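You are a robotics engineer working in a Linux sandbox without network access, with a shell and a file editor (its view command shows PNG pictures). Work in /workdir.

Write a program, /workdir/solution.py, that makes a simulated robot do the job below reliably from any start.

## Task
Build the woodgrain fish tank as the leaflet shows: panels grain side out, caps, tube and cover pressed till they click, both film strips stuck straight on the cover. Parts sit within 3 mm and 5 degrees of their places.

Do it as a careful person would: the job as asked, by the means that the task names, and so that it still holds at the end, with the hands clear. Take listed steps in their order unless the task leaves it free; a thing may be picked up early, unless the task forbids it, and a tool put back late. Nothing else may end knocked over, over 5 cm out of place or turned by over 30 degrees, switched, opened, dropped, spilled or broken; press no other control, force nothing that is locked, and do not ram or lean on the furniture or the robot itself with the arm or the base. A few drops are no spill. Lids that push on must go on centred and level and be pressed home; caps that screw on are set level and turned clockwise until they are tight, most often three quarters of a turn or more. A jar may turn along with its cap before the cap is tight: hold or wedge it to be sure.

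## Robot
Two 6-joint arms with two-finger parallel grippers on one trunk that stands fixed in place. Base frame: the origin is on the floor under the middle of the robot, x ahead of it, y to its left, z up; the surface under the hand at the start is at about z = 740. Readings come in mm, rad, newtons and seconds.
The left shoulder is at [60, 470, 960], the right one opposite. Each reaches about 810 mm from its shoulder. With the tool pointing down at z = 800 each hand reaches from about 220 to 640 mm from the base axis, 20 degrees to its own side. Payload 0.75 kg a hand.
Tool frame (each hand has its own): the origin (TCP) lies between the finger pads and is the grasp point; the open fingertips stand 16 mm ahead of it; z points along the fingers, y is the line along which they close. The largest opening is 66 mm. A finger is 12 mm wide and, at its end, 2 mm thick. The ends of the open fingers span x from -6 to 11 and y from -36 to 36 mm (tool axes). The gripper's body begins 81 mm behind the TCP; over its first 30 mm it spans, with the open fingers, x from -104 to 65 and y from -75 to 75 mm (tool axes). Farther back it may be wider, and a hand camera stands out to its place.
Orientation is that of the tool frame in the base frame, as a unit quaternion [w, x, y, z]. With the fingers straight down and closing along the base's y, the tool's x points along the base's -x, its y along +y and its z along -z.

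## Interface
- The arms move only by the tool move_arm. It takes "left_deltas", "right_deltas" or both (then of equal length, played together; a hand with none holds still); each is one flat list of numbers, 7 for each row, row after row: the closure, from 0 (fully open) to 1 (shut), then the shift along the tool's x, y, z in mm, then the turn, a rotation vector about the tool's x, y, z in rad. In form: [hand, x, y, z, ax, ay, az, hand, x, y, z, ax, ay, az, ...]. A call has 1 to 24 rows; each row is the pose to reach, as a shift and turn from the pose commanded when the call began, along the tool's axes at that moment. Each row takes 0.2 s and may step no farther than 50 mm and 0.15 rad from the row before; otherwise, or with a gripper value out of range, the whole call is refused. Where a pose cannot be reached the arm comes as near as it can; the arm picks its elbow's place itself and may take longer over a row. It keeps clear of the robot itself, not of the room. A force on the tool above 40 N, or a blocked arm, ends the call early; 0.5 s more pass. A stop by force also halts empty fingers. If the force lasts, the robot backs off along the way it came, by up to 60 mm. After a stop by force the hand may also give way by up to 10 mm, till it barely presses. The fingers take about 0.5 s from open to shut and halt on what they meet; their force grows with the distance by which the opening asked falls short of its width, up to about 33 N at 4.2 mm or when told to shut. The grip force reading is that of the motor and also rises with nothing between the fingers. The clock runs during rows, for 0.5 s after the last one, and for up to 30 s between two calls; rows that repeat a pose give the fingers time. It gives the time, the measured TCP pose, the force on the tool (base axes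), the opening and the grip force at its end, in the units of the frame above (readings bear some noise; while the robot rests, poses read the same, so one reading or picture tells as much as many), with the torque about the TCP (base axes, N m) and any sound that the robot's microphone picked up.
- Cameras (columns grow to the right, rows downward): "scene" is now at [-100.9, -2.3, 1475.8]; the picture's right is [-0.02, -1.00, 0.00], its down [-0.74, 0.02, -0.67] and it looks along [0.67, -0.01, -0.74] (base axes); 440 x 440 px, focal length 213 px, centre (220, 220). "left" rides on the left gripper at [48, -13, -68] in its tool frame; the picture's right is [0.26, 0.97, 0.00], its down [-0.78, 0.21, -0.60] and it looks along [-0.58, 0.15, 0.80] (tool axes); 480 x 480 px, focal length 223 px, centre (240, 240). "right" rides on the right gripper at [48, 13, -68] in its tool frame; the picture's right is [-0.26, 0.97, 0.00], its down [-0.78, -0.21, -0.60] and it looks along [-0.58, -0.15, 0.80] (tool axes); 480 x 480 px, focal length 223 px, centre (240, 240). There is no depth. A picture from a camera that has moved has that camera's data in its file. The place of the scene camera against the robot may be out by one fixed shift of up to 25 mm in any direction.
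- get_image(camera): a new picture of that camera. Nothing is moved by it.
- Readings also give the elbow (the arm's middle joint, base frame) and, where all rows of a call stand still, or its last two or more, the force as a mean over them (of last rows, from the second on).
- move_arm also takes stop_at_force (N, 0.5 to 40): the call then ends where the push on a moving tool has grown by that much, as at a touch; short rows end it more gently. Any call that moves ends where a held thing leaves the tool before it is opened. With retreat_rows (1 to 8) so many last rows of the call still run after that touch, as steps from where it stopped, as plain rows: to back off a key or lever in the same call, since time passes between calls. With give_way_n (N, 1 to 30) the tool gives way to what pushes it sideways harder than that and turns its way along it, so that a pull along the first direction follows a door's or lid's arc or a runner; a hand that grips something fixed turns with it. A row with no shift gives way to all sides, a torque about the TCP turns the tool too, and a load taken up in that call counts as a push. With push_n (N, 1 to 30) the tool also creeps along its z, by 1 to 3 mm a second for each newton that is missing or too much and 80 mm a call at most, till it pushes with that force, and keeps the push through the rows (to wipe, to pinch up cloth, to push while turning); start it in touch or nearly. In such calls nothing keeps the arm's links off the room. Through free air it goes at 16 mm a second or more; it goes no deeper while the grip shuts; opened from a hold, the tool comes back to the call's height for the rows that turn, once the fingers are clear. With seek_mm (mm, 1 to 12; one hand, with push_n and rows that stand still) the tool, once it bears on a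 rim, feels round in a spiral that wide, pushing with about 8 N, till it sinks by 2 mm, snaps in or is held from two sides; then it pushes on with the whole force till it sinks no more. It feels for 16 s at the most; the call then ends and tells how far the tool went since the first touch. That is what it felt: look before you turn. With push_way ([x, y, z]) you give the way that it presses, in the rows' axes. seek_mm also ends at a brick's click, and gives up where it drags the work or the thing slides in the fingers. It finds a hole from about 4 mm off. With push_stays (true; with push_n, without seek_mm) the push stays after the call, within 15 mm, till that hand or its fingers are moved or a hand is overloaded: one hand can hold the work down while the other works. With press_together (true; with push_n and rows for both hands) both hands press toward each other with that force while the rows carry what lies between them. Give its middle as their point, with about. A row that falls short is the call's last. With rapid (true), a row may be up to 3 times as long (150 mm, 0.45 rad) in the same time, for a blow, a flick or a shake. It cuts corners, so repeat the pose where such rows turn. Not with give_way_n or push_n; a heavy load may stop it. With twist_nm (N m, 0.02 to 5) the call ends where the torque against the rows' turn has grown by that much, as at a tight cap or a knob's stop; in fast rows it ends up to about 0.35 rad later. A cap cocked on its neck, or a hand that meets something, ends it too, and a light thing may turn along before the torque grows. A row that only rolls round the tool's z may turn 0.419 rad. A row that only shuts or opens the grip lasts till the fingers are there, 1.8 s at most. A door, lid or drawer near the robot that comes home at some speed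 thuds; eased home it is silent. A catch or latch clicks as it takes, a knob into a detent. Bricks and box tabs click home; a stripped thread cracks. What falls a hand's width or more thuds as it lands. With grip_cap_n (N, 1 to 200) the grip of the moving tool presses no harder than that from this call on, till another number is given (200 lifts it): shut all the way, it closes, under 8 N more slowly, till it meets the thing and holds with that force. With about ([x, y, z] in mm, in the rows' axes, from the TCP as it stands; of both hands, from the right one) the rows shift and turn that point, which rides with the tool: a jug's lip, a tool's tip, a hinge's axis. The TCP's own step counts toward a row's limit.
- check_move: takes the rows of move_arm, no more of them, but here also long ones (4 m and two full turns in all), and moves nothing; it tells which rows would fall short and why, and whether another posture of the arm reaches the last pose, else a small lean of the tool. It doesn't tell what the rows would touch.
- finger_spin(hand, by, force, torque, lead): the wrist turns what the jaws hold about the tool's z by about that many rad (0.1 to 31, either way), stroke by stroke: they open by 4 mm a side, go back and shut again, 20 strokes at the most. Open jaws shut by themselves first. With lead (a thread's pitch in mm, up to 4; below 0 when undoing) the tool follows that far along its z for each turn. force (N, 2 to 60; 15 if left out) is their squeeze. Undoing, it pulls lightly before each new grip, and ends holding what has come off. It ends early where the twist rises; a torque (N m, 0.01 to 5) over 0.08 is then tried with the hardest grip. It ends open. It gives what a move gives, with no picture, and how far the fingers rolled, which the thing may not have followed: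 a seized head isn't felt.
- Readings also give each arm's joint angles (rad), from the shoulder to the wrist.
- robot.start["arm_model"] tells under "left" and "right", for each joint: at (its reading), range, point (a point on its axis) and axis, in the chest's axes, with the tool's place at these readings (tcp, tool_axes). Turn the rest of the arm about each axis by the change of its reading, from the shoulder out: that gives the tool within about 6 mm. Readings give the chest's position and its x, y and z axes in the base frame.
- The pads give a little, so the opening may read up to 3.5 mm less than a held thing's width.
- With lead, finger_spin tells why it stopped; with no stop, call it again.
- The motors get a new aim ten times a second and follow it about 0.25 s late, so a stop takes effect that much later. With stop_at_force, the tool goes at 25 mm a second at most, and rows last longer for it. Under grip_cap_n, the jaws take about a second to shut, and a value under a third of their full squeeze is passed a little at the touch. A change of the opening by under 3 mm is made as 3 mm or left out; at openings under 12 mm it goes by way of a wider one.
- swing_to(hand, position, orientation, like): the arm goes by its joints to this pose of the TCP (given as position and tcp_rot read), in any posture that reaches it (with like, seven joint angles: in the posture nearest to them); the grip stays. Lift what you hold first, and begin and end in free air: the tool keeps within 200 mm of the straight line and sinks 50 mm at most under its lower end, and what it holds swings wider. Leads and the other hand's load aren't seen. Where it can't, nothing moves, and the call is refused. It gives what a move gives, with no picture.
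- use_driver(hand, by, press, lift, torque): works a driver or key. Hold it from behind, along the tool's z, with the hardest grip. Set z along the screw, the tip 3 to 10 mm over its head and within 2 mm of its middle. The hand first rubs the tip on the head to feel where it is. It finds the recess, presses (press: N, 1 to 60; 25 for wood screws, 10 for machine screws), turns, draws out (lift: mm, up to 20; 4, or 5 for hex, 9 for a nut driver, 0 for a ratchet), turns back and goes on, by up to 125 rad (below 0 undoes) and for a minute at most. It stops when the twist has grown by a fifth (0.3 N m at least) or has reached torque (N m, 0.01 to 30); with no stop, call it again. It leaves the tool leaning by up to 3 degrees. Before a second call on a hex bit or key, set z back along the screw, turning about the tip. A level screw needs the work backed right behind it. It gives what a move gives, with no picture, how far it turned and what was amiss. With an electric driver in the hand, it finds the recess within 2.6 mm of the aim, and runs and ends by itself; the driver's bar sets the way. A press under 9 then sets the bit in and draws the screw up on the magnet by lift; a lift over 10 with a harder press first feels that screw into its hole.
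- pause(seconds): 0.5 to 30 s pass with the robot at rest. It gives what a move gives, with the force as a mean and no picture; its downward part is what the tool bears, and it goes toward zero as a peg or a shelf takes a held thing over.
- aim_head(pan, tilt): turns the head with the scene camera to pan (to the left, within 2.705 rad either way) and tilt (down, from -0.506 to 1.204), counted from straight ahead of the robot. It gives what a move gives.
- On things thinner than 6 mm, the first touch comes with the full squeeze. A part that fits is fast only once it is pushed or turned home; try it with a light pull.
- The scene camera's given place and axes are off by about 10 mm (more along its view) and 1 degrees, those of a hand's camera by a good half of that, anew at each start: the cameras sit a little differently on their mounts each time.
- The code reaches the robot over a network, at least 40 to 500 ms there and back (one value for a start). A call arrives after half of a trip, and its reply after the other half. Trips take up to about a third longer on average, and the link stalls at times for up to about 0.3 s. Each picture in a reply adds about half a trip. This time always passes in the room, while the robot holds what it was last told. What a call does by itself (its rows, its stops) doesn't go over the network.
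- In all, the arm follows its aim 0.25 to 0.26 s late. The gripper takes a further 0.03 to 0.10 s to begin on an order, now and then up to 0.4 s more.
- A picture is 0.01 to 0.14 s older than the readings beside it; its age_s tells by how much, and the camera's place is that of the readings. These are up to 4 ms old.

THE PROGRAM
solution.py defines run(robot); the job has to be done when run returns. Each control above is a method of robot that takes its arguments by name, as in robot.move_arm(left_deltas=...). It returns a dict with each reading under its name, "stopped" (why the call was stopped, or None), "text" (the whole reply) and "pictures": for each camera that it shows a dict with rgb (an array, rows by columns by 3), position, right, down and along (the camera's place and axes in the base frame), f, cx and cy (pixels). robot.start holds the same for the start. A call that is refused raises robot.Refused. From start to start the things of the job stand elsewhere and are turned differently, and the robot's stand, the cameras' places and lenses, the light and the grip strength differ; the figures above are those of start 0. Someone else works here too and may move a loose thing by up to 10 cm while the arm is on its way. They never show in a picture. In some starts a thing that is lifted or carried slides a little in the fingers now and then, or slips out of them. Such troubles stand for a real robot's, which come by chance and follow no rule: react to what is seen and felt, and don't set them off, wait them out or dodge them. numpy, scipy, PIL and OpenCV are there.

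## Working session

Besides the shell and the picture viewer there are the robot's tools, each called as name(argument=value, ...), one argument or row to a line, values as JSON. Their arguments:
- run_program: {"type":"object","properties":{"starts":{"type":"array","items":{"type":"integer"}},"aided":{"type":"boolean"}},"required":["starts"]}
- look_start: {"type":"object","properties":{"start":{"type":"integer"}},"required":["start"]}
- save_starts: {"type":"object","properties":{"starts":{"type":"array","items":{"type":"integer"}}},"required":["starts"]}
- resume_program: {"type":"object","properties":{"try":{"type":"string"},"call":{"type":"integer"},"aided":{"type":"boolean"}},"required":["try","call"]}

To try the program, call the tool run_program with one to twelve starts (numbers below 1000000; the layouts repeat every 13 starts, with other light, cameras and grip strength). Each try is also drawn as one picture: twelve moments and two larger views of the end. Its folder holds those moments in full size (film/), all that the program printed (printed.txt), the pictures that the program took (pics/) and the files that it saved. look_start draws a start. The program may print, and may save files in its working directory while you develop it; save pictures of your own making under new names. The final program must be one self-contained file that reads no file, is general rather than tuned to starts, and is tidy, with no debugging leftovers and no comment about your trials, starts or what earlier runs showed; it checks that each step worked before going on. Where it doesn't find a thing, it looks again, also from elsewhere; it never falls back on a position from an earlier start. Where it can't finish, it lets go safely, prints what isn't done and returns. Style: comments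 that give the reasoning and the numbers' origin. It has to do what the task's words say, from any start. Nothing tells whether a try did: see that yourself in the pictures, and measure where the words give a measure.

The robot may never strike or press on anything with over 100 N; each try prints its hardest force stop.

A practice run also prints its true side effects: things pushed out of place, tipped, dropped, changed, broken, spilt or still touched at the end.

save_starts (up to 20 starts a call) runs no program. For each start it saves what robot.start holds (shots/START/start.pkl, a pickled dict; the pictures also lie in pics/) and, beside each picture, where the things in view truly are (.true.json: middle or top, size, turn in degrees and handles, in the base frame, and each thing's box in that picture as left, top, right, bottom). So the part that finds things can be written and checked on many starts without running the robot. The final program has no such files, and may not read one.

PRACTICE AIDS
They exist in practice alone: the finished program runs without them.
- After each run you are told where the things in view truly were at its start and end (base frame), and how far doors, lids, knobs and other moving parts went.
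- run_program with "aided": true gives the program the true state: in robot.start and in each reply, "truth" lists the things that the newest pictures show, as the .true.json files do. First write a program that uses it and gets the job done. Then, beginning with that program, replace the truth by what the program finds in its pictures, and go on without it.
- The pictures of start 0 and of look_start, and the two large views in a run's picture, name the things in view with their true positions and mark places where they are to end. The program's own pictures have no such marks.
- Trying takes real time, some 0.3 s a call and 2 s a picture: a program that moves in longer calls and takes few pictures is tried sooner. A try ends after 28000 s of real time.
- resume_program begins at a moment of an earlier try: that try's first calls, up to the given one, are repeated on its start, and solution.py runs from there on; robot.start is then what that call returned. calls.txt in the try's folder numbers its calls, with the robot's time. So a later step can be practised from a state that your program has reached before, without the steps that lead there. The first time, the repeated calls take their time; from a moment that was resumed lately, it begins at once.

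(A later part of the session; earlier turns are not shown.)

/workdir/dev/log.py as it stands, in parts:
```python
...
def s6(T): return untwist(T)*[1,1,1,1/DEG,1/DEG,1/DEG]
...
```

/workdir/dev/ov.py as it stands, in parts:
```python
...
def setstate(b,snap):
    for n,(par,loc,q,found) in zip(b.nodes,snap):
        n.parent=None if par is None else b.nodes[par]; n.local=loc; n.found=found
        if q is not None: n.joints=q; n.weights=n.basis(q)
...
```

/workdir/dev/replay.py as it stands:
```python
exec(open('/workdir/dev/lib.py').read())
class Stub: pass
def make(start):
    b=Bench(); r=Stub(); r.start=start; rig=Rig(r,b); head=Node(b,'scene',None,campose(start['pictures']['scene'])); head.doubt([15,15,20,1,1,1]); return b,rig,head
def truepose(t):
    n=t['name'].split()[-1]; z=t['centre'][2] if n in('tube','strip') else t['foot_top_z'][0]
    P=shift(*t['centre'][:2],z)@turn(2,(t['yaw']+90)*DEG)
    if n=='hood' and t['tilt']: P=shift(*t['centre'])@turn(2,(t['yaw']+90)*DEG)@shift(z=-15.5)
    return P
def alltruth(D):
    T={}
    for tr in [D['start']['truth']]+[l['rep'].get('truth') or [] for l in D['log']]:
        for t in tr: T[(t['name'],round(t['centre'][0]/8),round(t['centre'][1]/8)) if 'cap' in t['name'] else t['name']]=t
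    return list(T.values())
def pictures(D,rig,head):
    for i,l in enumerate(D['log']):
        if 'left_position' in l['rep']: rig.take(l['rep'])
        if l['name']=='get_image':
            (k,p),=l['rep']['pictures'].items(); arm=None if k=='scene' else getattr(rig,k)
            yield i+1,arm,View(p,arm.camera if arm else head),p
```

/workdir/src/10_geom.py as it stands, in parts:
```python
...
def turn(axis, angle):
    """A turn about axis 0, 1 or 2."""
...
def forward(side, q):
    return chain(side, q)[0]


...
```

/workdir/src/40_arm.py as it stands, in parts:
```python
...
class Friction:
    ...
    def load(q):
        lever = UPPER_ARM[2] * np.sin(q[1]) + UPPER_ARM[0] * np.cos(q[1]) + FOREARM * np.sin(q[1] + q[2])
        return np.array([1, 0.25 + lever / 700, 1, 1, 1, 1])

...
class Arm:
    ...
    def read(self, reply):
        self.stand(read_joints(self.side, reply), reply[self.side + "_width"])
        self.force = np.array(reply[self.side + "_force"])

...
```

```bash
cd /workdir && cat src/50_find.py src/55_plan.py
```

```text
# ----------------------------------------------------------------------------
# Finding things anew, by colour. This gives a pose to a few millimetres, near
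# enough for the edges to take over.
# ----------------------------------------------------------------------------

CAST = 0.4  # how far a camera's colour cast may shift a hue


def likeness(tones, colour, slack=0.0):
    """From 0 to 1. Shade and glare change a surface's brightness by a factor of about 1.6."""
    miss = tones - TONES[colour]
    return np.exp(-0.5 * ((miss[..., 0] / 0.5) ** 2 + (miss[..., 1:] ** 2).sum(-1) / (SPREADS[colour] + slack) ** 2))


def find_board(bench, view):
    """The board is the green rectangle of its size on the table (z = 740 by the task)."""
    cell, height = 5.0, 740 - TABLE
    x, y = np.meshgrid(np.arange(100, 900, cell), np.arange(-750, 750, cell), indexing="ij")
    size = np.rint(2 * BOARD / cell).astype(int)

    def within(values, more):
        return ndimage.uniform_filter(values, size + more) * np.prod(size + more)

    options = []
    for yaw in np.arange(-15, 16, 1.5) * DEG:
        frame = shift(500, 0, height) @ turn(2, yaw) @ shift(-500)
        tones = tone(view.colours(view.pixels(apply(inv(view.camera.pose) @ frame, np.stack([x, y, 0 * x], -1)))))
        green = likeness(tones, COLOUR["board"], CAST) - likeness(tones, COLOUR["table"], CAST)
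        # The rim counts most: the middle is covered with things, and the table shows all round.
        score = 2 * within(green, 0) - 0.8 * within(green, -12) - within(green, 10)
        best = np.unravel_index(score.argmax(), score.shape)
        options.append((score[best], frame @ shift(x[best], y[best])))
    bench.board.put(None, max(options, key=lambda option: option[0])[1], [30, 30, 4, 0.2, 0.2, 2])


class Sight:
    """A view kept for later, pinned to the board, with what the known things should show in it."""

    STEP = 2

    def __init__(self, bench, view):
        self.view = copy.copy(view)
        self.view.camera = next(bench.viewpoints)
        self.view.camera.put(view.camera, np.eye(4), np.zeros(6))
        self.view.camera.hand_to(bench.board)
        self.view.hands = [(piece, inv(view.camera.pose) @ body.pose)
                           for body in bench.solids() if body.hand for piece in body.pieces]
        self.grid = np.stack(np.meshgrid(*[np.arange(0.0, view.size, self.STEP)] * 2), -1)
        self.predict(bench)
        tones = tone(view.colours(self.grid))
        plain = np.isfinite(self.depth) & np.isin(self.colour, [COLOUR["board"], COLOUR["table"]])
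        self.tones = tones - np.median((tones - TONES[self.colour])[plain], 0)

    def predict(self, bench):
        self.depth, self.colour = np.full(self.grid.shape[:2], np.inf), np.zeros(self.grid.shape[:2], int)
        self.draw(self.view.hands)
        for body in bench.solids():
            if not body.hand:
                self.add(body)

    def add(self, body):
        self.draw([(piece, inv(self.view.camera.pose) @ body.pose) for piece in body.pieces])

    def draw(self, placed):
        depth, colour = (a.reshape(self.depth.shape) for a in cast(self.view, placed, self.grid.reshape(-1, 2)))
        self.depth, self.colour = np.minimum(depth, self.depth), np.where(depth < self.depth, colour, self.colour)

    def votes(self, colours):
        """Per pixel: 1 for one of these colours that no known thing accounts for, -0.5 for any other."""
        match = np.max([likeness(self.tones, colour) for colour in colours], 0)
        known = np.maximum(likeness(self.tones, self.colour), likeness(self.tones, COLOUR["table"]))
        return np.where(match > 0.08, match > 2 * known, -0.5)

    def gather(self, votes, points, radius):
        """The votes for points (in the board's frame) on a thing of that radius. Hidden points
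        get none, and a thing that would be under 24 pixels across gets fewer."""
        points = apply(inv(self.view.camera.local), points)
        pixels, depth = self.view.pixels(points), np.maximum(points[..., 2], 1)
        u, v = np.moveaxis(np.clip(np.rint(pixels / self.STEP), 0, len(votes) - 1).astype(int), -1, 0)
        weight = np.minimum(radius * self.view.f / depth / 12, 1) ** 3
        return votes[v, u] * weight * (self.view.inside(pixels) & (self.depth[v, u] > depth - 6))


def settle(part, pose):
    """A large thing that reaches over the board's edge tips till it lies as low as it can."""
    if part.small:
        return pose
    x, y, z = apply(pose, part.skin).T
    levers = np.stack([np.ones_like(x), y - pose[1, 3], pose[0, 3] - x], 1)
    rise, about_x, about_y = linprog([1, 0, 0], -levers, z - ground(x, y), bounds=[span(-TABLE), span(0.15), span(0.15)]).x
    return shift(*pose[:3, 3]) @ twist([0, 0, rise, about_x, about_y, 0]) @ shift(*-pose[:3, 3]) @ pose


def likely_poses(part, sights):
    """The poses at rest in which the part's surface gathers most votes from all sights:
    for each of the best few places, a list of the ways in which it may lie there."""
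    cell = float(np.clip(part.radius / 30, 3, 10))
    x, y = np.meshgrid(np.arange(-190, 430, cell), np.arange(-600, 520, cell), indexing="ij")
    shown = {body: [piece for piece in body.pieces if not piece.glass] for body in part.group}
    colours = {colour for pieces in shown.values() for piece in pieces for colour in piece.colours} - {COLOUR["unknown"]}
    votes = [sight.votes(colours) for sight in sights]
    points = np.vstack([apply(inv(part.pose) @ body.pose, skin(pieces, max(part.radius / 12, 3)))
                        for body, pieces in shown.items()])
    floor = ground(x, y)
    if part.small:
        # Its outline is blurred into what lies round it, so only its core counts.
        floor, points = part.world.floor(x, y), part.middle + 0.65 * (points - part.middle)

    @functools.lru_cache(None)
    def layer(level):
        places = np.stack([x, y, floor + level * cell], -1)
        return sum(sight.gather(vote, places, part.radius) for sight, vote in zip(sights, votes)).astype(np.float32)

    rim = int(1.5 * part.radius / cell) + 2
    totals = np.zeros((len(part.rests), *np.add(x.shape, 2 * rim)), np.float32)
    for rest, total in zip(part.rests, totals):
        for i, j, level in np.rint(apply(rest, points) / cell).astype(int):
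            total[rim - i:rim - i + x.shape[0], rim - j:rim - j + x.shape[1]] += layer(level)
    totals = totals[:, rim:-rim, rim:-rim] / len(points)
    best = totals.max(0)
    for _ in range(4):
        near = np.hypot(x - x.flat[best.argmax()], y - y.flat[best.argmax()]) < 10 + part.radius / 2
        places, scores = np.stack([x[near], y[near], floor[near]], 1), totals[:, near]
        poses = []
        for k in np.argsort(-scores.max(1)):
            pose = shift(*places[scores[k].argmax()]) @ part.rests[k]
            if scores[k].max() > scores.max() - 0.6 and all(np.trace(pose[:3, :3].T @ other[:3, :3]) < 2.6 for other in poses):
                poses.append(pose)
        yield [settle(part, pose) for pose in poses[:9]]
        best[near] = -np.inf


def tally(supports):
    """The share of found edge points among several supports, and their number."""
    shares, counts = np.array([(0, 0), *supports], float).T
    return shares @ counts / max(counts.sum(), 1), counts.sum()


def try_poses(part, poses, sights):
    """Fits the part's edges from each pose and keeps the best, if the sights bear it out."""
    bench, group, results = part.world, part.group, []
    saved = bench.save()
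    part.mark(True)
    sigmas = [3, 3, 0.7, 0.5, 0.5, 20] if part.small else [5, 5, 3, 2.5, 2.5, 4]
    for pose in poses:
        bench.restore(saved)
        part.put(bench.board, pose, sigmas, inv(pose) @ shift(*apply(pose, part.middle)))
        views = sorted((sight.view for sight in sights), key=lambda view: -len(bench.marks(view, group).owner))
        for view in views[:4]:
            bench.fit(view, group)
        share, count = tally(support for view in views[:4] for support in bench.support(view, group).values())
        # Where it is a close call, a thing more likely stands than lies.
        results.append((share + 0.05 * pose[2, 2], share, count, bench.save(), views[4:]))
    _, share, count, fitted, unused = max(results, key=lambda result: result[0])
    part.mark(share > 0.72 and count > 12)
    bench.restore(fitted if part.found else saved)
    for view in unused if part.found else ():
        bench.fit(view, group)
    return part.found


def find(part, sights):
    """Tries the part where it last was, if that is known, and then wherever its colour shows."""
    board = part.world.board
    if part is part.world.leaflet:
        # It only has to be kept clear of; its colour places it well enough for that.
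        part.put(board, next(likely_poses(part, sights))[0], np.zeros(6))
        part.mark(True)
    else:
        last = [] if part.small or np.allclose(part.local, np.eye(4)) else [[inv(board.pose) @ part.pose]]
        any(try_poses(part, poses, sights) for poses in itertools.chain(last, likely_poses(part, sights)))
    for sight, body in itertools.product(sights, part.group if part.found else ()):
        sight.add(body)


# ----------------------------------------------------------------------------
# Planning: clear ways, good viewpoints, and which hand takes a part how.
# ----------------------------------------------------------------------------

class Room:
    """All that stands in a hand's way, as (piece, pose) pairs."""

    def __init__(self, placed):
        corners = [apply(T, piece.points) for piece, T in placed]
        self.low, self.high = np.array([c.min(0) for c in corners]), np.array([c.max(0) for c in corners])
        self.planes = [np.c_[piece.normals, piece.offsets] @ inv(T) for piece, T in placed]

    def admits(self, pose, points, margins):
        points = apply(pose, points)
        margins = np.broadcast_to(margins, len(points))
        low, high = points - margins[:, None], points + margins[:, None]
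        for k in np.flatnonzero(((self.low < high.max(0)) & (self.high > low.min(0))).all(1)):
            near = ((self.low[k] < high) & (self.high[k] > low)).all(1)
            if ((points[near] @ self.planes[k][:, :3].T + self.planes[k][:, 3]).max(1) < margins[near]).any():
                return False
        return True

    def admits_arm(self, arm, angles, opening, extra=0.0):
        points, margins = arm.cloud(angles, opening)
        return np.isfinite(arm.strain(angles)) and self.admits(arm.pose_at(angles), points, margins + extra)


def standing(bench, without=None):
    """The pieces of all that no hand carries."""
    return [(piece, pose) for body in bench.solids() if not body.hand and not body.rides_on(without)
            for pose in [body.pose] for piece in body.pieces]


def carried(bench, arm):
    return [(piece, body.pose) for body in bench.solids() if body.hand is arm.tool for piece in body.pieces]


def clear_path(arm, goal, room):
    """The shortest of a few paths up, over and down, by the joints, that keeps clear.

    The margin grows with the distance from the ends, as the arm cuts corners on its way."""
    def lifts(q):
        tucked = np.where([0, 1, 1, 0, 0, 0], PARK, q)
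        return [q, q - [0, 0.1, 0, 0, 0, 0], q - [0, 0.25, 0, 0, 0, 0], (q + tucked) / 2, tucked]

    def length(corners):
        return np.linalg.norm(np.diff(corners, axis=0) * [1, 1, 0.6, 0.3, 0.3, 0.2], axis=1).sum()

    def passes(q, margin):
        points, margins = arm.cloud(q, arm.width)
        pose = arm.pose_at(q)
        return room.admits(pose, points, margins + margin) and (
            not arm.held or room.admits(pose @ arm.held.local, arm.held.skin, margin))

    start = arm.tool.angles
    for corners in sorted(([start, a, b, goal] for a in lifts(start) for b in lifts(goal)), key=length):
        fine = np.vstack([np.linspace(a, b, 8) for a, b in zip(corners, corners[1:])])
        places = np.r_[0, np.cumsum(strides(arm.side, fine))]
        ticks = np.linspace(0, places[-1], int(places[-1] / 15) + 2)[1:]
        path = resample(fine, places, ticks)
        margins = np.minimum(0.2 * np.minimum(ticks, places[-1] - ticks), 22)
        if all(passes(path[i], margins[i]) for i in np.argsort(-margins)[:-1]):
            return list(path)
    return None


def uncertainty(part, other, cov):
    """How unsure the part's place on another thing is, in mm, in the worst level direction at its ends."""
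    ends = apply(part.pose, [part.skin.min(0), part.skin.max(0)])
    gain = part.gain() - other.gain()
    G = np.vstack([(gain[:3] + np.cross(gain[3:].T, end).T)[:2] for end in ends])
    return np.sqrt(np.linalg.eigvalsh(G @ cov @ G.T)[-1] / 2)


def best_viewpoint(arm, room, part, other, lens):
    """Joint angles at which the arm's camera tells most about where the part is on the other thing."""
    bench, count = part.world, 4000
    focus = apply(part.pose, part.middle) - [0, 0, 15]
    draw = functools.partial(bench.random.uniform, size=count)
    poses = np.tile(np.eye(4), (count, 1, 1))
    poses[:, :3, :3] = Rotation.from_euler("ZYX", np.c_[draw(-3.2, 3.2), draw(2.2, 3.6), draw(-0.7, 0.7)]).as_matrix()
    # The fingers leave the upper half of the picture free.
    spots = unit(np.c_[draw(-0.3, 0.3), draw(-0.6, 0), np.ones(count)]) * draw(130, 300)[:, None]
    poses[:, :3, 3] = focus - np.einsum("nij,nj->ni", poses[:, :3, :3], apply(arm.camera.local, spots))
    options = arm.solve(poses)
    options = (q for q in options[arm.strain(options) < 1] if room.admits_arm(arm, q, OPEN, 25))

    def doubt_left(angles):
        saved, joints, width = bench.save(), arm.tool.joints, arm.width
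        arm.stand(arm.reading_for(angles), OPEN)
        marks = bench.marks(lens, [body for body in bench.bodies() if body is part or body.rides_on(bench.plinth)])
        H = marks.slopes()[marks.sure] / 1.2
        left = uncertainty(part, other, np.linalg.solve(np.eye(len(bench.cov)) + bench.cov @ (H.T @ H), bench.cov))
        arm.stand(joints, width)
        bench.restore(saved)
        return left

    return min(itertools.islice(options, 30), key=doubt_left, default=None)


def way_out(arm, part, pose, grasp, room):
    """Shifts that take the hand, with or without the part, from a grasp into free air:
    straight up or, for a small part under something, out from under it first."""
    tool = pose @ grasp.pose
    back = -30 * unit(tool[:3, 2] * [1, 1, 0]) + 2 * EZ
    for shifts in [[part.rise * EZ]] + [[back, back + part.rise * EZ]] * int(part.small):
        steps = [shift(*s) for a, b in zip([0 * EZ] + shifts, shifts) for s in np.linspace(a, b, 4)]
        if (all(room.admits_arm(arm, arm.solve(step @ tool), grasp.opening + 2) for step in steps)
                and not (part.small and not all(room.admits(step @ pose, part.middle[None], 7) for step in steps[1:]))):
            return shifts
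    return None


class Holds:
    """The ways to hold a part at some poses, with their costs. Reach is worked out for all
    at once; whether there is room for the hand, only for those that come into question."""

    def __init__(self, part, hands, poses, room):
        self.part, self.hands, self.poses, self.room, self.checked = part, hands, poses, room, {}
        self.costs = np.zeros((len(poses), len(hands)))
        for arm in {arm for arm, _ in hands}:
            own = [k for k, hand in enumerate(hands) if hand[0] is arm]
            tools = np.array(poses)[:, None] @ np.array([hands[k][1].pose for k in own])
            self.costs[:, own] = np.maximum(*(arm.strain(arm.solve(shift(z=z) @ tools)) for z in (0, part.rise)))
        self.costs += [grasp.penalty / 2 for _, grasp in hands]

    def has_room(self, i, k):
        arm, grasp = self.hands[k]
        key = arm, (self.poses[i] @ grasp.pose).round(2).tobytes()
        if key not in self.checked:
            self.checked[key] = way_out(arm, self.part, self.poses[i], grasp, self.room) is not None
        if not self.checked[key]:
            self.costs[i, k] = np.inf
        return self.checked[key]


# One hand's carrying of a part to a pose.
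Leg = collections.namedtuple("Leg", "cost arm grasp start goal")


def legs(starts, goals):
    """The possible legs between two sets of holds, the cheapest first."""
    unused = np.zeros(len(starts.hands))
    while True:
        costs = starts.costs.min(0) + goals.costs.min(0) + unused
        k = costs.argmin()
        i, j = starts.costs[:, k].argmin(), goals.costs[:, k].argmin()
        if np.isinf(costs[k]):
            return
        if starts.has_room(i, k) and goals.has_room(j, k):
            unused[k] = np.inf
            yield Leg(costs[k], *starts.hands[k], starts.poses[i], goals.poses[j])


def free_spots(part, room):
    """Places on the board, with room round them, where a part can be set down to be gripped anew."""
    bench = part.world
    if part in bench.panels or part is bench.tube:
        return  # they would fall over or roll
    for x, y in itertools.product(range(-120, 121, 40), range(-360, 361, 40)):
        spot = bench.board.pose @ shift(x, y)
        if not part.small:
            poses = [spot @ pose for pose in turned(np.eye(4), 0, 360, 30)]
            yield from ([pose] for pose in poses if room.admits(pose @ shift(z=9), part.skin, 8))
        elif abs(y) < 210 and room.admits(spot, [[0, 0, 23]], 22):
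            if part.pose[2, 2] < 0.5:
                yield from ([spot @ rest] for rest in part.rests[1:])
            yield [spot @ pose for pose in turned(np.eye(4), 0, 360, 15)]


def meeting_spots(part):
    """Poses in the air between the arms at which one hand may pass a part to the other."""
    if part in part.world.panels or part is part.world.tube:
        for y, yaw, roll in itertools.product((-80, 80), range(0, 360, 30), (0, -45, 45)):
            yield [shift(380, y, 950) @ turn(2, yaw * DEG) @ turn(1, roll * DEG)]


def hands_pass(first, second, rise):
    """Whether the taking hand can come down beside the giving one, and that one then go up."""
    def angles(leg, z):
        return leg.arm.solve(shift(z=z) @ first.goal @ leg.grasp.pose)

    return all(Room(first.arm.pieces(angles(first, a), first.grasp.opening)).admits_arm(second.arm, angles(second, b), 40, 20)
               for a, b in ((0, 0), (0, rise), (rise, 0)))


def plan_route(part, goals, arms):
    """One leg from where the part is to one of the goals; failing that, two."""
    room = Room(standing(part.world, part))
    any_hand = [(arm, grasp) for arm in arms for grasp in part.grasps]
    first_hand = [(arm, arm.grasp._replace(pose=inv(part.local))) for arm in arms if arm.held is part] or any_hand
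    here = Holds(part, first_hand, [part.pose], room)
    if part.hand:
        here.costs[:], here.has_room = 0, lambda i, k: True
    for leg in legs(here, Holds(part, first_hand, goals, room)):
        return [leg]

    there, routes = Holds(part, any_hand, goals, room), []
    for spots, meeting in ((free_spots(part, room), False), (meeting_spots(part), True)):
        for spot in spots:
            tries = 6 if meeting else 1
            seconds = list(itertools.islice(legs(Holds(part, any_hand, spot[:1], room), there), tries))
            firsts = itertools.islice(legs(here, Holds(part, first_hand, spot, room)), tries) if seconds else []
            routes += [[a, b] for a in firsts for b in seconds
                       if not meeting or (a.arm is not b.arm and hands_pass(a, b, part.rise))]
    return min(routes, key=lambda route: route[0].cost + route[1].cost, default=None)
```

```bash
cd /workdir && cat src/60_skills.py src/65_handle.py src/70_build.py exp/e3.py dev/log.py dev/mk.sh dev/ed.py
```

```text
# ----------------------------------------------------------------------------
# Looking and getting about
# ----------------------------------------------------------------------------

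# Postures of the left hand from which its camera overlooks its half of the table, high above
# all things: x, y, z, then heading, tilt and roll in degrees. The right hand mirrors them.
# They differ in every joint, so the same pictures calibrate the arm.
LOOKOUTS = ((480, 250, 990, -100, -10, 10), (420, 120, 980, -60, 10, 20), (300, 120, 970, -20, 0, -30),
            (300, 330, 1000, -10, 0, 0), (540, 190, 1000, -10, 10, -10), (500, 380, 1000, 0, 0, -25))


class Scout:
    """Keeps the bench's model true to what the cameras show."""

    def __init__(self, robot):
        self.robot, self.bench = robot, Bench()
        self.rig = Rig(robot, self.bench)
        scene = robot.start["pictures"]["scene"]
        pose = shift(*scene["position"])
        pose[:3, :3] = Rotation.from_matrix(np.transpose([scene["right"], scene["down"], scene["along"]])).as_matrix()
        self.head = Node(self.bench, "scene", None, pose)
        self.head.doubt([15, 15, 20, 1, 1, 1])
        self.lenses = {arm: View(robot.start["pictures"][arm.side], arm.camera) for arm in self.rig.arms}

    def picture(self, camera):
        return View(self.robot.get_image(camera=camera.name)["pictures"][camera.name], camera)

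    def room(self, arm, more=()):
        return Room(standing(self.bench) + carried(self.bench, self.rig.other(arm)) + list(more))

    def travel(self, arm, angles):
        require(np.isfinite(arm.strain(angles)), "out of reach")
        if np.abs(angles - arm.tool.angles).max() < 0.03:
            return
        path = clear_path(arm, angles, self.room(arm))
        require(path, "no clear way")
        require(self.rig.follow({arm: path}, 150 if arm.held else 210), "stopped on the way")

    def stand_aside(self, arm):
        """Takes an arm out of the other's way."""
        self.travel(arm, np.r_[0.1, PARK[1:3], arm.tool.angles[3:] if arm.held else PARK[3:]])

    def look(self, camera):
        """Updates the filter from a new picture. A part that isn't where it was expected is
        sought nearby, and failing that counts as lost."""
        bench, view = self.bench, self.picture(camera)
        bodies = [finger for arm in self.rig.arms for finger in arm.fingers] + bench.bodies()
        saved = bench.save()
        supports = bench.fit(view, bodies)
        seen = {part: tally(supports[body] for body in part.group) for part in bench.parts if part.found and not part.seated}
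        strays = [part for part, (share, count) in seen.items() if share < 0.5 and count * (1 - share) > 7 + part.radius / 6]
        if strays:
            bench.restore(saved)
            supports = bench.fit(view, [body for body in bodies if not any(map(body.rides_on, strays))])
        for part in strays:
            saved = bench.save()
            part.unsettle(5 if part.hand else 12)
            supports.update(bench.fit(view, part.group))
            share, count = tally(supports[body] for body in part.group)
            if share < 0.7 or count < seen[part][1] / 2:
                bench.restore(saved)
                part.mark(False)
        view.supports = supports
        return view

    def lookout(self, arm, index):
        x, y, z, heading, tilt, roll = LOOKOUTS[index] * np.array([1, SIDE[arm.side]] * 3)
        return inverse(arm.side, shift(x, y, z) @ turn(2, heading * DEG) @ turn(1, np.pi - tilt * DEG) @ turn(2, roll * DEG))

    def get_bearings(self):
        """Finds the board, and each hand camera's place against it, from scratch."""
        bench = self.bench
        for arm in self.rig.arms:
            self.rig.swing(arm, PARK)
        view = self.picture(self.head)
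        find_board(bench, view)
        require(bench.fit(view, bench.bodies())[bench.board][0] > 0.5, "the board isn't in sight")
        sights = [Sight(bench, view)]
        for part in (bench.leaflet, bench.plinth):
            find(part, sights)
        for arm in self.rig.arms:
            for index in range(len(LOOKOUTS)):
                self.travel(arm, self.lookout(arm, index))
                view, saved = self.picture(arm.camera), bench.save()
                bench.fit(view, arm.fingers)
                shares = [share for share, count in bench.fit(view, bench.bodies()).values() if count > 15]
                if len(shares) > 2 and np.mean(shares) > 0.78:
                    break
                bench.restore(saved)
            else:
                raise Trouble(f"the {arm.side} camera's pictures don't match the scene")
            sights.append(Sight(bench, view))
        self.search(sights, 4)

    def search(self, sights=(), at_least=1):
        """Looks from one lookout after another till all parts are found."""
        bench, arms = self.bench, [arm for arm in self.rig.arms if not arm.held]
        order = range(1 if sights else 0, len(LOOKOUTS))
        if not sights:
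            for arm in self.rig.arms:
                self.stand_aside(arm)
            sights = [Sight(bench, self.look(self.head))]
        for batch in (order[:at_least + 1], order[at_least + 1:]):
            for arm in arms if batch else ():
                for index in batch:
                    self.travel(arm, self.lookout(arm, index))
                    sights.append(Sight(bench, self.look(arm.camera)))
                self.stand_aside(arm)
            for sight in sights:
                sight.predict(bench)
            for part in bench.parts:
                if not part.found and not part.seated:
                    find(part, sights)
            if all(part.found for part in bench.parts):
                break


# ----------------------------------------------------------------------------
# Taking, passing and setting down
# ----------------------------------------------------------------------------

class Handler(Scout):
    def reach(self, arm, pose, speed=70.0, within=1.5, tries=3):
        """A straight move through free air, repeated while the readings show it to be off."""
        for _ in range(tries):
            require(self.rig.follow({arm: arm.line(pose)}, speed), "stopped on the way")
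            if np.linalg.norm(untwist(inv(pose) @ arm.tool.pose) * [1, 1, 1, 80, 80, 80]) < within:
                break

    def clasp(self, arm, part, grasp):
        """Shuts the fingers. They centre the part and turn its faces to theirs."""
        self.rig.grip({arm: 0.0})
        # The pads give by up to 3.5 mm.
        if not max(grasp.width - 4.5, 0.3) < arm.width < grasp.width + 2.5:
            self.rig.grip({arm: grasp.opening})
            return False
        off = untwist(shift(*-TIP) @ inv(arm.tool.pose) @ part.pose @ grasp.pose @ shift(*TIP))
        local = shift(*TIP) @ twist(off * [1, 0, 1, 0, 1, 0]) @ shift(*-TIP) @ inv(grasp.pose)
        part.put(arm.tool, local, [1.5, 0.5, 1.5, 1, 2, 1], inv(local) @ shift(*TIP))
        arm.held, arm.grasp = part, grasp
        return True

    def approach(self, part, arm, grasp):
        """Brings the open hand over the part, looks closely, and goes down round it."""
        def way():
            require(part.found, f"the {part.name} has been moved")
            shifts = way_out(arm, part, part.pose, grasp, Room(standing(self.bench, part)))
            require(shifts, f"no room round the {part.name}")
            return shifts

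        if not part.hand:
            self.stand_aside(self.rig.other(arm))
        self.rig.grip({arm: OPEN})
        for _ in range(2):
            hover = shift(*way()[-1]) @ part.pose @ grasp.pose
            self.travel(arm, arm.solve(hover))
            self.look(arm.camera)
            shifts = way()
            if np.linalg.norm(hover[:3, 3] - shifts[-1] - (part.pose @ grasp.pose)[:3, 3]) < 6:
                break
        self.rig.grip({arm: grasp.opening})
        for step in shifts[-2::-1]:
            self.reach(arm, shift(*step) @ part.pose @ grasp.pose)
        self.reach(arm, part.pose @ grasp.pose)
        return shifts

    def withdraw(self, arm, shifts):
        start = arm.tool.pose
        for step in shifts:
            self.reach(arm, shift(*step) @ start, tries=1)

    def pick(self, part, arm, grasp):
        shifts = self.approach(part, arm, grasp)
        gripped = self.clasp(arm, part, grasp)
        self.withdraw(arm, shifts)
        require(gripped, f"missed the {part.name}")
        self.look(arm.camera)

    def let_go(self, arm, parent, local, sigmas):
        """Opens the hand, which leaves the part at about that pose on the parent, and takes it away upward."""
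        part, arm.held = arm.held, None
        self.rig.grip({arm: arm.grasp.opening})
        part.put(parent, local, sigmas, inv(local) @ shift(*local[:3, 3]))
        self.withdraw(arm, [45 * EZ])

    def set_down(self, arm, goal):
        part, board = arm.held, self.bench.board
        self.travel(arm, arm.solve(shift(z=part.rise) @ goal @ inv(part.local)))
        self.look(arm.camera)
        self.reach(arm, shift(z=6) @ goal @ inv(part.local))
        self.rig.follow({arm: arm.line(shift(z=-1.5) @ goal @ inv(part.local))}, 20, free=False)
        self.let_go(arm, board, inv(board.pose) @ goal, [3, 3, 0.5, 0.3, 0.3, 3])
        self.look(arm.camera)

    def hand_over(self, first, second):
        giver, taker, part = first.arm, second.arm, first.arm.held
        self.travel(giver, giver.solve(first.goal @ inv(part.local)))
        shifts = self.approach(part, taker, second.grasp)
        if self.clasp(taker, part, second.grasp):
            giver.held = None
            self.rig.grip({giver: giver.grasp.opening})
            part.unsettle(2)
        self.withdraw(giver if taker.held else taker, shifts)
        require(taker.held, f"the other hand missed the {part.name}")
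        self.stand_aside(giver)

    def slide(self, part, leg):
        """Drags a thing that is too heavy to lift by a corner."""
        arm, board = leg.arm, self.bench.board
        shifts = self.approach(part, arm, leg.grasp)
        if not self.clasp(arm, part, leg.grasp):
            self.withdraw(arm, shifts)
            raise Trouble(f"missed the {part.name}")
        level = inv(board.pose) @ part.pose
        level = board.pose @ shift(*level[:2, 3]) @ turn(2, yaw_of(level))
        start = arm.tool.pose
        self.rig.follow({arm: arm.line(shift(z=1) @ leg.goal @ inv(level) @ start)}, 40, free=False)
        level = inv(board.pose) @ arm.tool.pose @ inv(start) @ level
        self.let_go(arm, board, shift(*level[:2, 3]) @ turn(2, yaw_of(level)), [8, 8, 0.3, 0.1, 0.1, 5])
        self.rig.grip({arm: OPEN})
        self.travel(arm, self.lookout(arm, 1))
        self.look(arm.camera)

    def watch(self, arm, part, host, goal):
        """Brings the other hand's camera to where it best sees the part go to its goal."""
        other = self.rig.other(arm)
        room = self.room(other, arm.pieces(arm.solve(goal @ inv(part.local)), arm.grasp.opening))
        angles = best_viewpoint(other, room, part, host, self.lenses[other])
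        require(angles is not None, "no place to look from")
        self.rig.grip({other: OPEN})
        self.travel(other, angles)
        return other.camera


# ----------------------------------------------------------------------------
# Fitting parts into their seats
# ----------------------------------------------------------------------------

# A part's place: its pose on the host, how far above that it begins to enter, its play
# once it is in, and whether it has to be pressed till it clicks.
Seat = collections.namedtuple("Seat", "host pose entry play clicks")


class Builder(Handler):
    def stations(self):
        """Places to which the plinth can be slid, the best first. The arms' reaches overlap
        only near the robot and its middle line."""
        bench, plinth = self.bench, self.bench.plinth
        room, rim = Room(standing(bench, plinth)), plinth.skin[plinth.skin[:, 2] > 7]
        middle = 15 - bench.board.pose[1, 3]
        for x, y in sorted(itertools.product(range(0, 76, 15), range(-45, 76, 15)), key=lambda at: np.hypot(1.3 * at[0], at[1])):
            goal = bench.board.pose @ shift(20 + x, middle + y)
            way = untwist(inv(plinth.pose) @ goal)
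            if all(room.admits(plinth.pose @ twist(way * share), rim, 5 * share) for share in np.linspace(1, 0.2, 9)):
                yield goal

    def shift_plinth(self, goal):
        plinth = self.bench.plinth
        for _ in range(4):
            way = untwist(inv(plinth.pose) @ goal)
            if np.linalg.norm(way * [1, 1, 0, 0, 0, 150]) < 10:
                return
            hands = [(arm, grasp._replace(pose=inv(plinth.pose) @ part.pose @ grasp.pose))
                     for arm in self.rig.arms for part in plinth.group for grasp in part.grasps]
            room = Room(standing(self.bench))
            here = Holds(plinth, hands, [plinth.pose], room)
            options = (leg for share in (1, 0.5) for leg in legs(here, Holds(plinth, hands, [plinth.pose @ twist(way * share)], room)))
            leg = next(options, None)
            require(leg, "no hand can take hold of the plinth")
            self.slide(plinth, leg)

    def goals(self, part, seat):
        pose = seat.host.pose @ seat.pose
        return [pose @ spin for spin in turned(np.eye(4), 0, 360, 15)] if part.small else [pose]

    def best_route(self, parts, seat):
        routes = [(part, plan_route(part, self.goals(part, seat), self.rig.arms)) for part in parts]
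        return min(((part, route) for part, route in routes if route),
                   key=lambda option: sum(leg.cost + 2 for leg in option[1]), default=(None, None))

    def install(self, parts, seat):
        for _ in range(8):
            if not all(part.found for part in self.bench.parts):
                self.search()
            loose = [part for part in parts if part.hand] or [part for part in parts if part.found and not part.seated]
            part, route = self.best_route(loose, seat)
            require(route, "no route")
            leg = route[0]
            if not part.hand:
                self.pick(part, leg.arm, leg.grasp)
            elif len(route) == 1:
                return self.insert(leg.arm, seat._replace(pose=inv(seat.host.pose) @ leg.goal))
            elif leg.goal[2, 3] > 850:
                self.hand_over(*route)
            else:
                self.set_down(leg.arm, leg.goal)

    def insert(self, arm, seat):
        part, rig = arm.held, self.rig

        def tool(z):
            return seat.host.pose @ seat.pose @ shift(z=z) @ inv(part.local)

        def err():
            return s6(inv(seat.host.pose @ seat.pose) @ part.pose)

        self.travel(arm, arm.solve(tool(part.rise)))
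        self.look(arm.camera)
        camera = self.watch(arm, part, seat.host, seat.host.pose @ seat.pose)
        self.look(camera)
        self.reach(arm, tool(seat.entry + 5), 40, 1.0)
        self.look(arm.camera)
        self.look(camera)
        self.reach(arm, tool(seat.entry + 3), 40, 0.7)
        dbg('above', err(), round(uncertainty(part, seat.host, self.bench.cov), 2))
        for z in sorted({max(seat.entry - 8, 0), 0}, reverse=True):
            rig.follow({arm: arm.line(tool(z))}, 30, free=False)
            e = err(); part.unsettle(0.5); self.look(camera); dbg(z, e, err(), arm.force)
        clicks = rig.clicks
        for force in (5, 10, 15, 20, 25, 30) if seat.clicks else (4,):
            rig.command({arm: [arm.pushing(tool(err()[2]), -force * EZ)] * 3})
            dbg('press', force, err(), arm.force)
            if rig.clicks > clicks:
                break
        rig.command({arm: [arm.pushing(arm.tool.pose, 0 * EZ)] * 2})
        part.unsettle(1); self.look(camera); dbg('after', err())
        part.seated = True
        self.let_go(arm, seat.host, seat.pose, [seat.play, seat.play, 2, 1, 1, 0.5])
        self.bench.plinth.unsettle(0.5)
        self.look(camera); dbg('seated', err())


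def steps(bench):
    """The leaflet's steps 2 to 8: what is to be done, the parts that can serve, and the seat."""
    plinth, (x, y) = bench.plinth, POSTS[0]
    for name, parts, yaw, out in (("back", bench.panels[2:], 180, x), ("front", bench.panels[2:], 0, x),
                                  ("right", bench.panels[:2], 90, y), ("left", bench.panels[:2], -90, y)):
        yield f"the {name} panel", parts, Seat(plinth, turn(2, yaw * DEG) @ shift(-out, 0, FLOOR), 40, 0.7, False)
    for name, post in zip(("back left", "back right", "front left", "front right"), POSTS):
        yield f"the {name} cap", bench.caps, Seat(plinth, shift(*post, POST_TOP), 8, 0.3, True)
    yield "the tank", [bench.tank], Seat(plinth, shift(z=FLOOR), 42, 1, False)
    yield "the hood", [bench.hood], Seat(bench.tank, shift(z=116), 4, 0.7, False)
    yield "the tube", [bench.tube], Seat(bench.hood, shift(LAMP, 0, 20), 19, 1, True)
    yield "the cover", [bench.cover], Seat(bench.hood, shift(LAMP, 0, 9), 23, 0.7, True)


def run(robot):
    h=Builder(robot); b,rig=h.bench,h.rig
    h.get_bearings()
    h.shift_plinth(next(h.stations())); dbg('plinth',s6(b.plinth.pose))
    for name,parts,seat in steps(b):
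        dbg('=====',name); h.install(parts,seat)
# ---- development only ----
import pickle, time, traceback, sys
np.set_printoptions(precision=1, suppress=True, linewidth=200)
LOG=[]; OUT=open('dbg.txt','w')
def dbg(*a): print(f'[{len(LOG)}]',*a,file=OUT,flush=True)
def s6(T): return untwist(T)*[1,1,1,1/DEG,1/DEG,1/DEG]
class Spy:
    def __init__(s,r): s.r=r; s.start=r.start; s.Refused=r.Refused; s.truth=r.start.get('truth'); s.t=0
    def __getattr__(s,n):
        def f(**kw):
            t=time.time(); rep=getattr(s.r,n)(**kw); s.t+=time.time()-t
            if rep.get('truth'): s.truth=rep['truth']
            LOG.append(dict(name=n,kw=kw,rep=dict(rep)))
            extra=[l for l in rep['text'].split('\n') if l and not l.startswith(('clock','left_','right_','chest','head pan','left joints','right joints'))]
            if n!='get_image' and (extra or rep.get('stopped')): dbg('  >>',rep.get('stopped'),'|',' / '.join(extra)[:300])
            return rep
        return f
def note(**kw): LOG[-1].update(kw)
def snapshot(w): return [(w.nodes.index(n.parent) if n.parent else None,n.local.copy(),getattr(n,'joints',None),n.found) for n in w.nodes]
_fit=World.fit
def fit(w,view,bodies,*a,**k):
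    e=view.entry if view.hands is None else None
    if e is not None and 'before' not in e: e['before']=(w.cov.astype(np.float32),snapshot(w))
    s=_fit(w,view,bodies,*a,**k)
    if e is not None: e['after']=snapshot(w)
    return s
World.fit=fit
_vi=View.__init__
def vi(v,*a): _vi(v,*a); v.entry=LOG[-1] if LOG and LOG[-1]['name']=='get_image' else None
View.__init__=vi
_look=Scout.look
def look(s,camera,*a,**k):
    v=_look(s,camera,*a,**k); v.entry['after']=snapshot(s.bench); sh,n=tally(v.supports.values())
    dbg(f'  look {camera.name[0]} {sh:.2f}/{n:.0f}',*[f"{b.name}{'*' if b.hand else ''}{'' if b.found else '(LOST)'} {x[0]:.2f}/{x[1]:.0f}" for b,x in v.supports.items() if (x[1]>7 and x[0]<.7) or not b.found or (b.hand and b.name!='finger')])
    return v
Scout.look=look
def traced(cls,name,fmt=None):
    f=getattr(cls,name) if cls else globals()[name]
    def g(*a,**k):
        if not fmt: dbg(name,*[getattr(x,'name',None) or x.side for x in a if isinstance(x,(Node,Arm))]); return f(*a,**k)
        t=time.time(); r=f(*a,**k); dbg(name,fmt(r,*a),f'{time.time()-t:.0f}s' if time.time()-t>2 else ''); return r
    setattr(cls,name,g) if cls else globals().__setitem__(name,g)
traced(None,'find',lambda r,p,s:f'{p.name} {p.found} {s6(p.local).round()}')
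traced(None,'plan_route',lambda r,p,*a:p.name+' '+' + '.join(f'{l.arm.side} {l.cost:.1f} at {l.grasp.pose[:3,3].round()} dir {l.grasp.pose[:3,2]} to {l.goal[:3,3].round()}' for l in r or []))
for _n in ('search','pick','slide','hand_over','set_down','insert'): traced(Builder,_n)
_cm=Rig.command
def cm(s,tracks,**k): r=_cm(s,tracks,**k); note(aims={a.side:(a.aim,a.tool.joints) for a in tracks}); return r
Rig.command=cm
traced(Builder,'clasp',lambda r,s,a,p,g:f'{r} width {a.width} off {s6(p.local@g.pose)}')
_tr=Trouble.__init__
def tr(s,*a): _tr(s,*a); dbg('TROUBLE',*a)
Trouble.__init__=tr
def spied(f):
    def run(robot):
        r=Spy(robot); t=time.time()
        try: f(r)
        except Exception: print(traceback.format_exc()[-600:]); dbg(traceback.format_exc())
        finally:
            pickle.dump(dict(start=dict(robot.start),log=LOG),open('log.pkl','wb'))
            print('calls',len(LOG),'pics',sum(l['name']=='get_image' for l in LOG),'real',round(time.time()-t),'in calls',round(r.t))
    return run
#!/bin/bash
# mk.sh [experiment file]: development build; mk.sh final: the finished program
cd /workdir
if [ "$1" = final ]; then cat src/*.py > solution.py; else cat src/*.py dev/log.py "$@" > solution.py; echo 'run=spied(run)' >> solution.py; fi
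python3 -c "compile(open('solution.py').read(),'solution.py','exec')" && wc -l solution.py
def sub(f,a,b):
    f=f if '/' in f else __import__('glob').glob(f'/workdir/src/{f}*')[0]
    s=open(f).read(); assert s.count(a)==1,(f,a,s.count(a)); open(f,'w').write(s.replace(a,b))
def between(f,a,b,new):
    """replaces from the start of a up to (not including) b; b=None: to the end"""
    f=f if '/' in f else __import__('glob').glob(f'/workdir/src/{f}*')[0]
    s=open(f).read(); assert s.count(a)==1,(f,a,s.count(a)); i=s.index(a); j=len(s) if b is None else s.index(b,i+1); open(f,'w').write(s[:i]+new+s[j:])
```

```bash
cd /workdir && ls runs | tail -5 && cat runs/013_start2/dbg.txt | head -90 && cat dev/ov.py dev/fake.py && ls runs/013_start2
```

```text
011_start12
012_start2
012_start9
013_start2
013_start7
[3] find leaflet True [316.  21.  -9.   0.   0.  -5.] 
[3] find plinth True [57. -0. -2. -0.  1. -0.] 
[7] search
[9]   look l 0.95/605
[11]   look l 0.98/687
[13]   look l 0.94/677
[15]   look l 0.99/361
[17]   look l 0.90/328 plinth 0.40/30
[20]   look r 0.96/542 long panel 0.70/23
[22]   look r 0.97/448 film strip 0.62/21
[24]   look r 0.96/328
[26]   look r 0.96/340
[28]   look r 1.00/186
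[29] find hood True [  96. -300.   -1.   -0.   -0.   -0.] 
[29] find cover True [ -28. -300.   -1.    0.    0.   -0.] 
[29] find tank True [ 92. 270.  -1.  -0.   0.   0.] 
[29] find cap True [ -86. -133.    0.    0.   -0.    1.] 
[29] find cap True [ -81. -177.    0.    0.    0.   -4.] 
[29] find cap True [ -30. -152.    0.    0.   -0.   -7.] 
[29] find cap True [-79. 141.   0.   0.  -0.  -2.] 
[29] slide plinth
[31]   look l 0.95/569 long panel 0.60/43
[35] clasp True width 17.7 off [ 0.6  0.  -1.1 -0.   0.   0. ] 
[41]   look l 0.96/714
[41] slide plinth
[43]   look l 0.90/707
[46] clasp True width 17.7 off [-0.   0.   0.2  0.   0.2  0. ] 
[52]   look l 0.96/708
[52] slide plinth
[54]   look l 0.91/715
[57] clasp True width 17.7 off [ 0.3  0.  -0.3  0.   0.1  0. ] 
[63]   look l 0.96/721
[63] slide plinth
[65]   look l 0.91/716
[69] clasp True width 17.7 off [0.7 0.  0.3 0.  0.3 0. ] 
[75]   look l 0.96/717
[75] plinth [466.2  34.8 747.6   0.    0.1   2.1]
[75] ===== the back panel
[75] plan_route long panel left 0.7 at [  0. -20.  36.] dir [ 0.   0.5 -0.9] to [534.  37. 755.] 
[75] plan_route long panel left 1.9 at [  0. -61.  36.] dir [ 0.   0.1 -1. ] to [534.  37. 755.] 
[75] pick long panel left
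[78]   look l 0.96/508
[81] clasp True width 2.7 off [-0.7  0.  -0.3  0.  -0.3  0. ] 
[83]   look l 0.87/425 finger* 0.24/33 long panel* 0.97/71
[83] plan_route long panel left 0.5 at [  0. -20.  36.] dir [-0.   0.5 -0.9] to [534.  37. 755.] 
[83] insert left
[87]   look l 0.88/356 finger* 0.55/33 long panel*(LOST) 0.52/44
[89]   look r 0.90/449
[93]   look l 0.82/345 finger* 0.64/55 finger* 0.57/30
[94]   look r 0.88/446 finger* 0.67/9 finger* 0.10/10
[97] above [ 0.5 -0.7 40.7 -0.1 -0.  -0.1] 1.58
[99]   look r 0.95/443
[99] 32 [-0.1 -0.3 33.3  0.1  0.1 -0.1] [ 0.  -0.2 32.9  0.   0.  -0.2] [-2.3  1.7 -1.6]
[101]   look r 0.88/419 finger* 0.50/12
[101] 0 [-0.4 -0.3  1.1  0.  -0.   0.1] [-0.3 -0.1  0.7 -0.  -0.1  0. ] [ 3.3 -2.2 -0.7]
[102] press 4 [-0.  -1.3 -1.4 -0.1 -0.1  0.2] [ 4.9 -2.8 10.1]
[104]   look r 0.88/422 finger* 0.50/14
[104] after [-0.4 -1.1 -1.1 -0.1 -0.1  0.2]
[107] Traceback (most recent call last):
  File "solution.py", line 1873, in run
    try: f(r)
         ~^^^
  File "solution.py", line 1884, in run
    dbg('=====',name); h.install(parts,seat)
                       ~~~~~~~~~^^^^^^^^^^^^
  File "solution.py", line 1763, in install
    return self.insert(leg.arm, seat._replace(pose=inv(seat.host.pose) @ leg.goal))
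           ~~~~~~~~~~~^^^^^^^^^^^^^^^^^^^^^^^^^^^^^^^^^^^^^^^^^^^^^^^^^^^^^^^^^^^^^
  File "solution.py", line 1857, in g
    if not fmt: dbg(name,*[getattr(x,'name',None) or x.side for x in a if isinstance(x,(Node,Arm))]); return f(*a,**k)
                                                                                                             ~^^^^^^^^
  File "solution.py", line 1801, in insert
    self.look(camera); dbg('seated', err())
    ~~~~~~~~~^^^^^^^^
  File "solution.py", line 1850, in look
    v=_look(s,camera,*a,**k); v.entry['after']=snapshot(s.bench); sh,n=tally(v.supports.values())
  File "solution.py", line 1521, in look
    seen = {part: tally(supports[body] for body in part.group) for part in bench.parts if part.found and not part.seated}
                  ~~~~~^^^^^^^^^^^^^^^^^^^^^^^^^^^^^^^^^^^^^^^
  File "solution.py", line 1223, in tally
    shares, counts = np.array([(0, 0), *supports], float).T
                              ^^^^^^^^^^^^^^^^^^^
  File "solution.py", line 1521, in <genexpr>
    seen = {part: tally(supports[body] for body in part.group) for part in bench.parts if part.found and not part.seated}
                        ~~~~~~~~^^^^^^
KeyError: <<run_path>.Part object at 0x7ff4fe314e90>

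# ov.py run cols size call[:name[:half]][-] ...   pictures with the fitted edges ('-' at the end: without)
exec(open('/workdir/dev/replay.py').read())
def setstate(b,snap):
    for n,(par,loc,q,found) in zip(b.nodes,snap):
        n.parent=None if par is None else b.nodes[par]; n.local=loc; n.found=found
        if q is not None: n.joints=q; n.weights=n.basis(q)
if __name__=='__main__':
  D=load(sys.argv[1]); b,rig,head=make(D['start']); ims=[]; size=int(sys.argv[3])
  for a in sys.argv[4:]:
    plain=a.endswith('-'); i,*z=a.rstrip('-').split(':'); e=D['log'][int(i)-1]; (k,p),=e['rep']['pictures'].items()
    v=View(p,head if k=='scene' else getattr(rig,k).camera); setstate(b,e['after'] if 'after' in e else next(l['after'] for l in D['log'][int(i)::-1] if 'after' in l))
    B=[f for a_ in rig.arms for f in a_.fingers]+b.bodies(); crop=None; w=v.size
    if z:
        w=2*int(z[-1])
        if len(z)==3: u=[int(z[0]),int(z[1])]
        else:
            X=getattr(rig,z[0]).tool.pose[:3,3] if z[0] in SIDE else [apply(q.pose,q.middle) for q in b.parts if (q.hand if z[0]=='held' else z[0] in q.name)][0]
            u=v.pixels(apply(inv(v.camera.pose),X)); u=u if k=='scene' else v.size-1-u
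        crop=(*u,w)
    ims.append(overlay(b,v,p['rgb'],[] if plain else B,size/w,crop,flip=k!='scene',text=f'{i} {k[0]}')[:size,:size])
  sheet(ims,int(sys.argv[2]))
exec(open('/workdir/dev/replay.py').read())
RUNS={s:f'010_start{s if s!=2 else 15}/../010_start{s if s!=2 else 15}' for s in range(13) if s!=10}
def truths():
    if os.path.exists('/workdir/dev/truths.pkl'): return pickle.load(open('/workdir/dev/truths.pkl','rb'))
    import json
    R={s:alltruth(pickle.load(open(f'/workdir/runs/010_start{s if s!=2 else 15}/log.pkl','rb'))) for s in range(13) if s!=10}
    T={}
    for k in (10,23):
        for f in glob.glob(f'/workdir/shots/{k}/pics/000_*.true.json'):
            for t in json.load(open(f))['things']: T[(t['name'],round(t['centre'][0]/8),round(t['centre'][1]/8)) if 'cap' in t['name'] else t['name']]=t
    R[10]=list(T.values()); pickle.dump(R,open('/workdir/dev/truths.pkl','wb')); return R
def staged(s):
    TT=truths()[s]; b,rig,head=make(pickle.load(open('/workdir/shots/0/start.pkl','rb')))
    tu=[t for t in TT if t['name']=='lamp tube'][0]; TB=truepose(tu); TB[2,3]=749; TB=TB@shift(110,300); caps=iter(b.caps); b.board.put(None,TB,np.ones(6))
    b.leaflet.put(b.board,shift(310,40,-9),np.zeros(6)); b.leaflet.found=True
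    for t in TT:
        n=t['name'].split()[-1]
        if n in('plinth','tank','hood','cover','cap','leaflet'):
            p=next(caps,None) if n=='cap' else getattr(b,n); P=inv(TB)@truepose(t)
            if n=='hood': P=settle(p,P)
            if n=='cap' and t['tilt']: P=P@shift(z=2)@p.rests[1]
            p.put(b.board,P,np.ones(6)*.5); p.found=True
    for a in rig.arms: a.stand(PARK,66.)
    return b,rig,head
def why(b,part,arm,pose,n=4):
    H=Holds(part,[(arm,g) for g in part.grasps],[pose],None); c=H.costs[0]; out=[f'{np.isfinite(c).sum()} in reach']
    for k in np.argsort(c)[:min(n,np.isfinite(c).sum())]:
        g=part.grasps[k]; q=arm.solve(pose@g.pose); P,M=arm.cloud(q,g.opening+2); hit=[]
        for nd in b.solids():
            if not nd.hand and nd is not part:
                R=Room([(pc,nd.pose) for pc in nd.pieces])
                if not R.admits(pose@g.pose,P,M): hit.append((nd.name,next(p.round().astype(int).tolist() for p,m in zip(P,M) if not R.admits(pose@g.pose,[p],m))))
        out.append(f'{c[k]:.1f} tilt {np.arccos(-(pose@g.pose)[2,2])/DEG:.0f} q {q.round(1)} {hit}')
    print(part.name,arm.side,pose[:3,3].round(),*out,sep='\n  ')
calls.txt
dbg.txt
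film
film.png
log.pkl
pics
printed.txt
solution.py
```

```bash
cd /workdir && cat dev/replay.py && cat > t2.py <<'E'
import sys; sys.argv=['x']
exec(open('/workdir/dev/ov.py').read().split("if __name__")[0])
D=load('013_start2'); b,rig,head=make(D['start'])
for i,e in enumerate(D['log'][28:76],29):
    if 'after' in e:
        setstate(b,e['after']); tr=[t for t in e['rep'].get('truth',[]) if 'plinth' in t['name']]
        print(i,'est',s6(b.plinth.pose) ,[ (t['centre'],t.get('turn')) for t in tr])
    else: print(i,e['name'],e['rep']['left_position'],s6(forward('left',e['aims']['left'][0])@turn(1,np.pi)) if 'aims' in e and 'left' in e['aims'] else '',s6(forward('left',e['aims']['left'][1])@turn(1,np.pi)) if 'aims' in e and 'left' in e['aims'] else '',e['rep']['left_width'],e['rep']['left_force'])
E
python3 t2.py
```

```text
exec(open('/workdir/dev/lib.py').read())
class Stub: pass
def make(start):
    b=Bench(); r=Stub(); r.start=start; rig=Rig(r,b); head=Node(b,'scene',None,campose(start['pictures']['scene'])); head.doubt([15,15,20,1,1,1]); return b,rig,head
def truepose(t):
    n=t['name'].split()[-1]; z=t['centre'][2] if n in('tube','strip') else t['foot_top_z'][0]
    P=shift(*t['centre'][:2],z)@turn(2,(t['yaw']+90)*DEG)
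    if n=='hood' and t['tilt']: P=shift(*t['centre'])@turn(2,(t['yaw']+90)*DEG)@shift(z=-15.5)
    return P
def alltruth(D):
    T={}
    for tr in [D['start']['truth']]+[l['rep'].get('truth') or [] for l in D['log']]:
        for t in tr: T[(t['name'],round(t['centre'][0]/8),round(t['centre'][1]/8)) if 'cap' in t['name'] else t['name']]=t
    return list(T.values())
def pictures(D,rig,head):
    for i,l in enumerate(D['log']):
        if 'left_position' in l['rep']: rig.take(l['rep'])
        if l['name']=='get_image':
            (k,p),=l['rep']['pictures'].items(); arm=None if k=='scene' else getattr(rig,k)
            yield i+1,arm,View(p,arm.camera if arm else head),p
29 move_arm [326.8, 445.2, 1063.4]   66.0 [-0.3, -0.4, 1.3]Traceback (most recent call last):
  File "/workdir/t2.py", line 8, in <module>
    else: print(i,e['name'],e['rep']['left_position'],s6(forward('left',e['aims']['left'][0])@turn(1,np.pi)) if 'aims' in e and 'left' in e['aims'] else '',s6(forward('left',e['aims']['left'][1])@turn(1,np.pi)) if 'aims' in e and 'left' in e['aims'] else '',e['rep']['left_width'],e['rep']['left_force'])
                                                      ^^
NameError: name 's6' is not defined
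```

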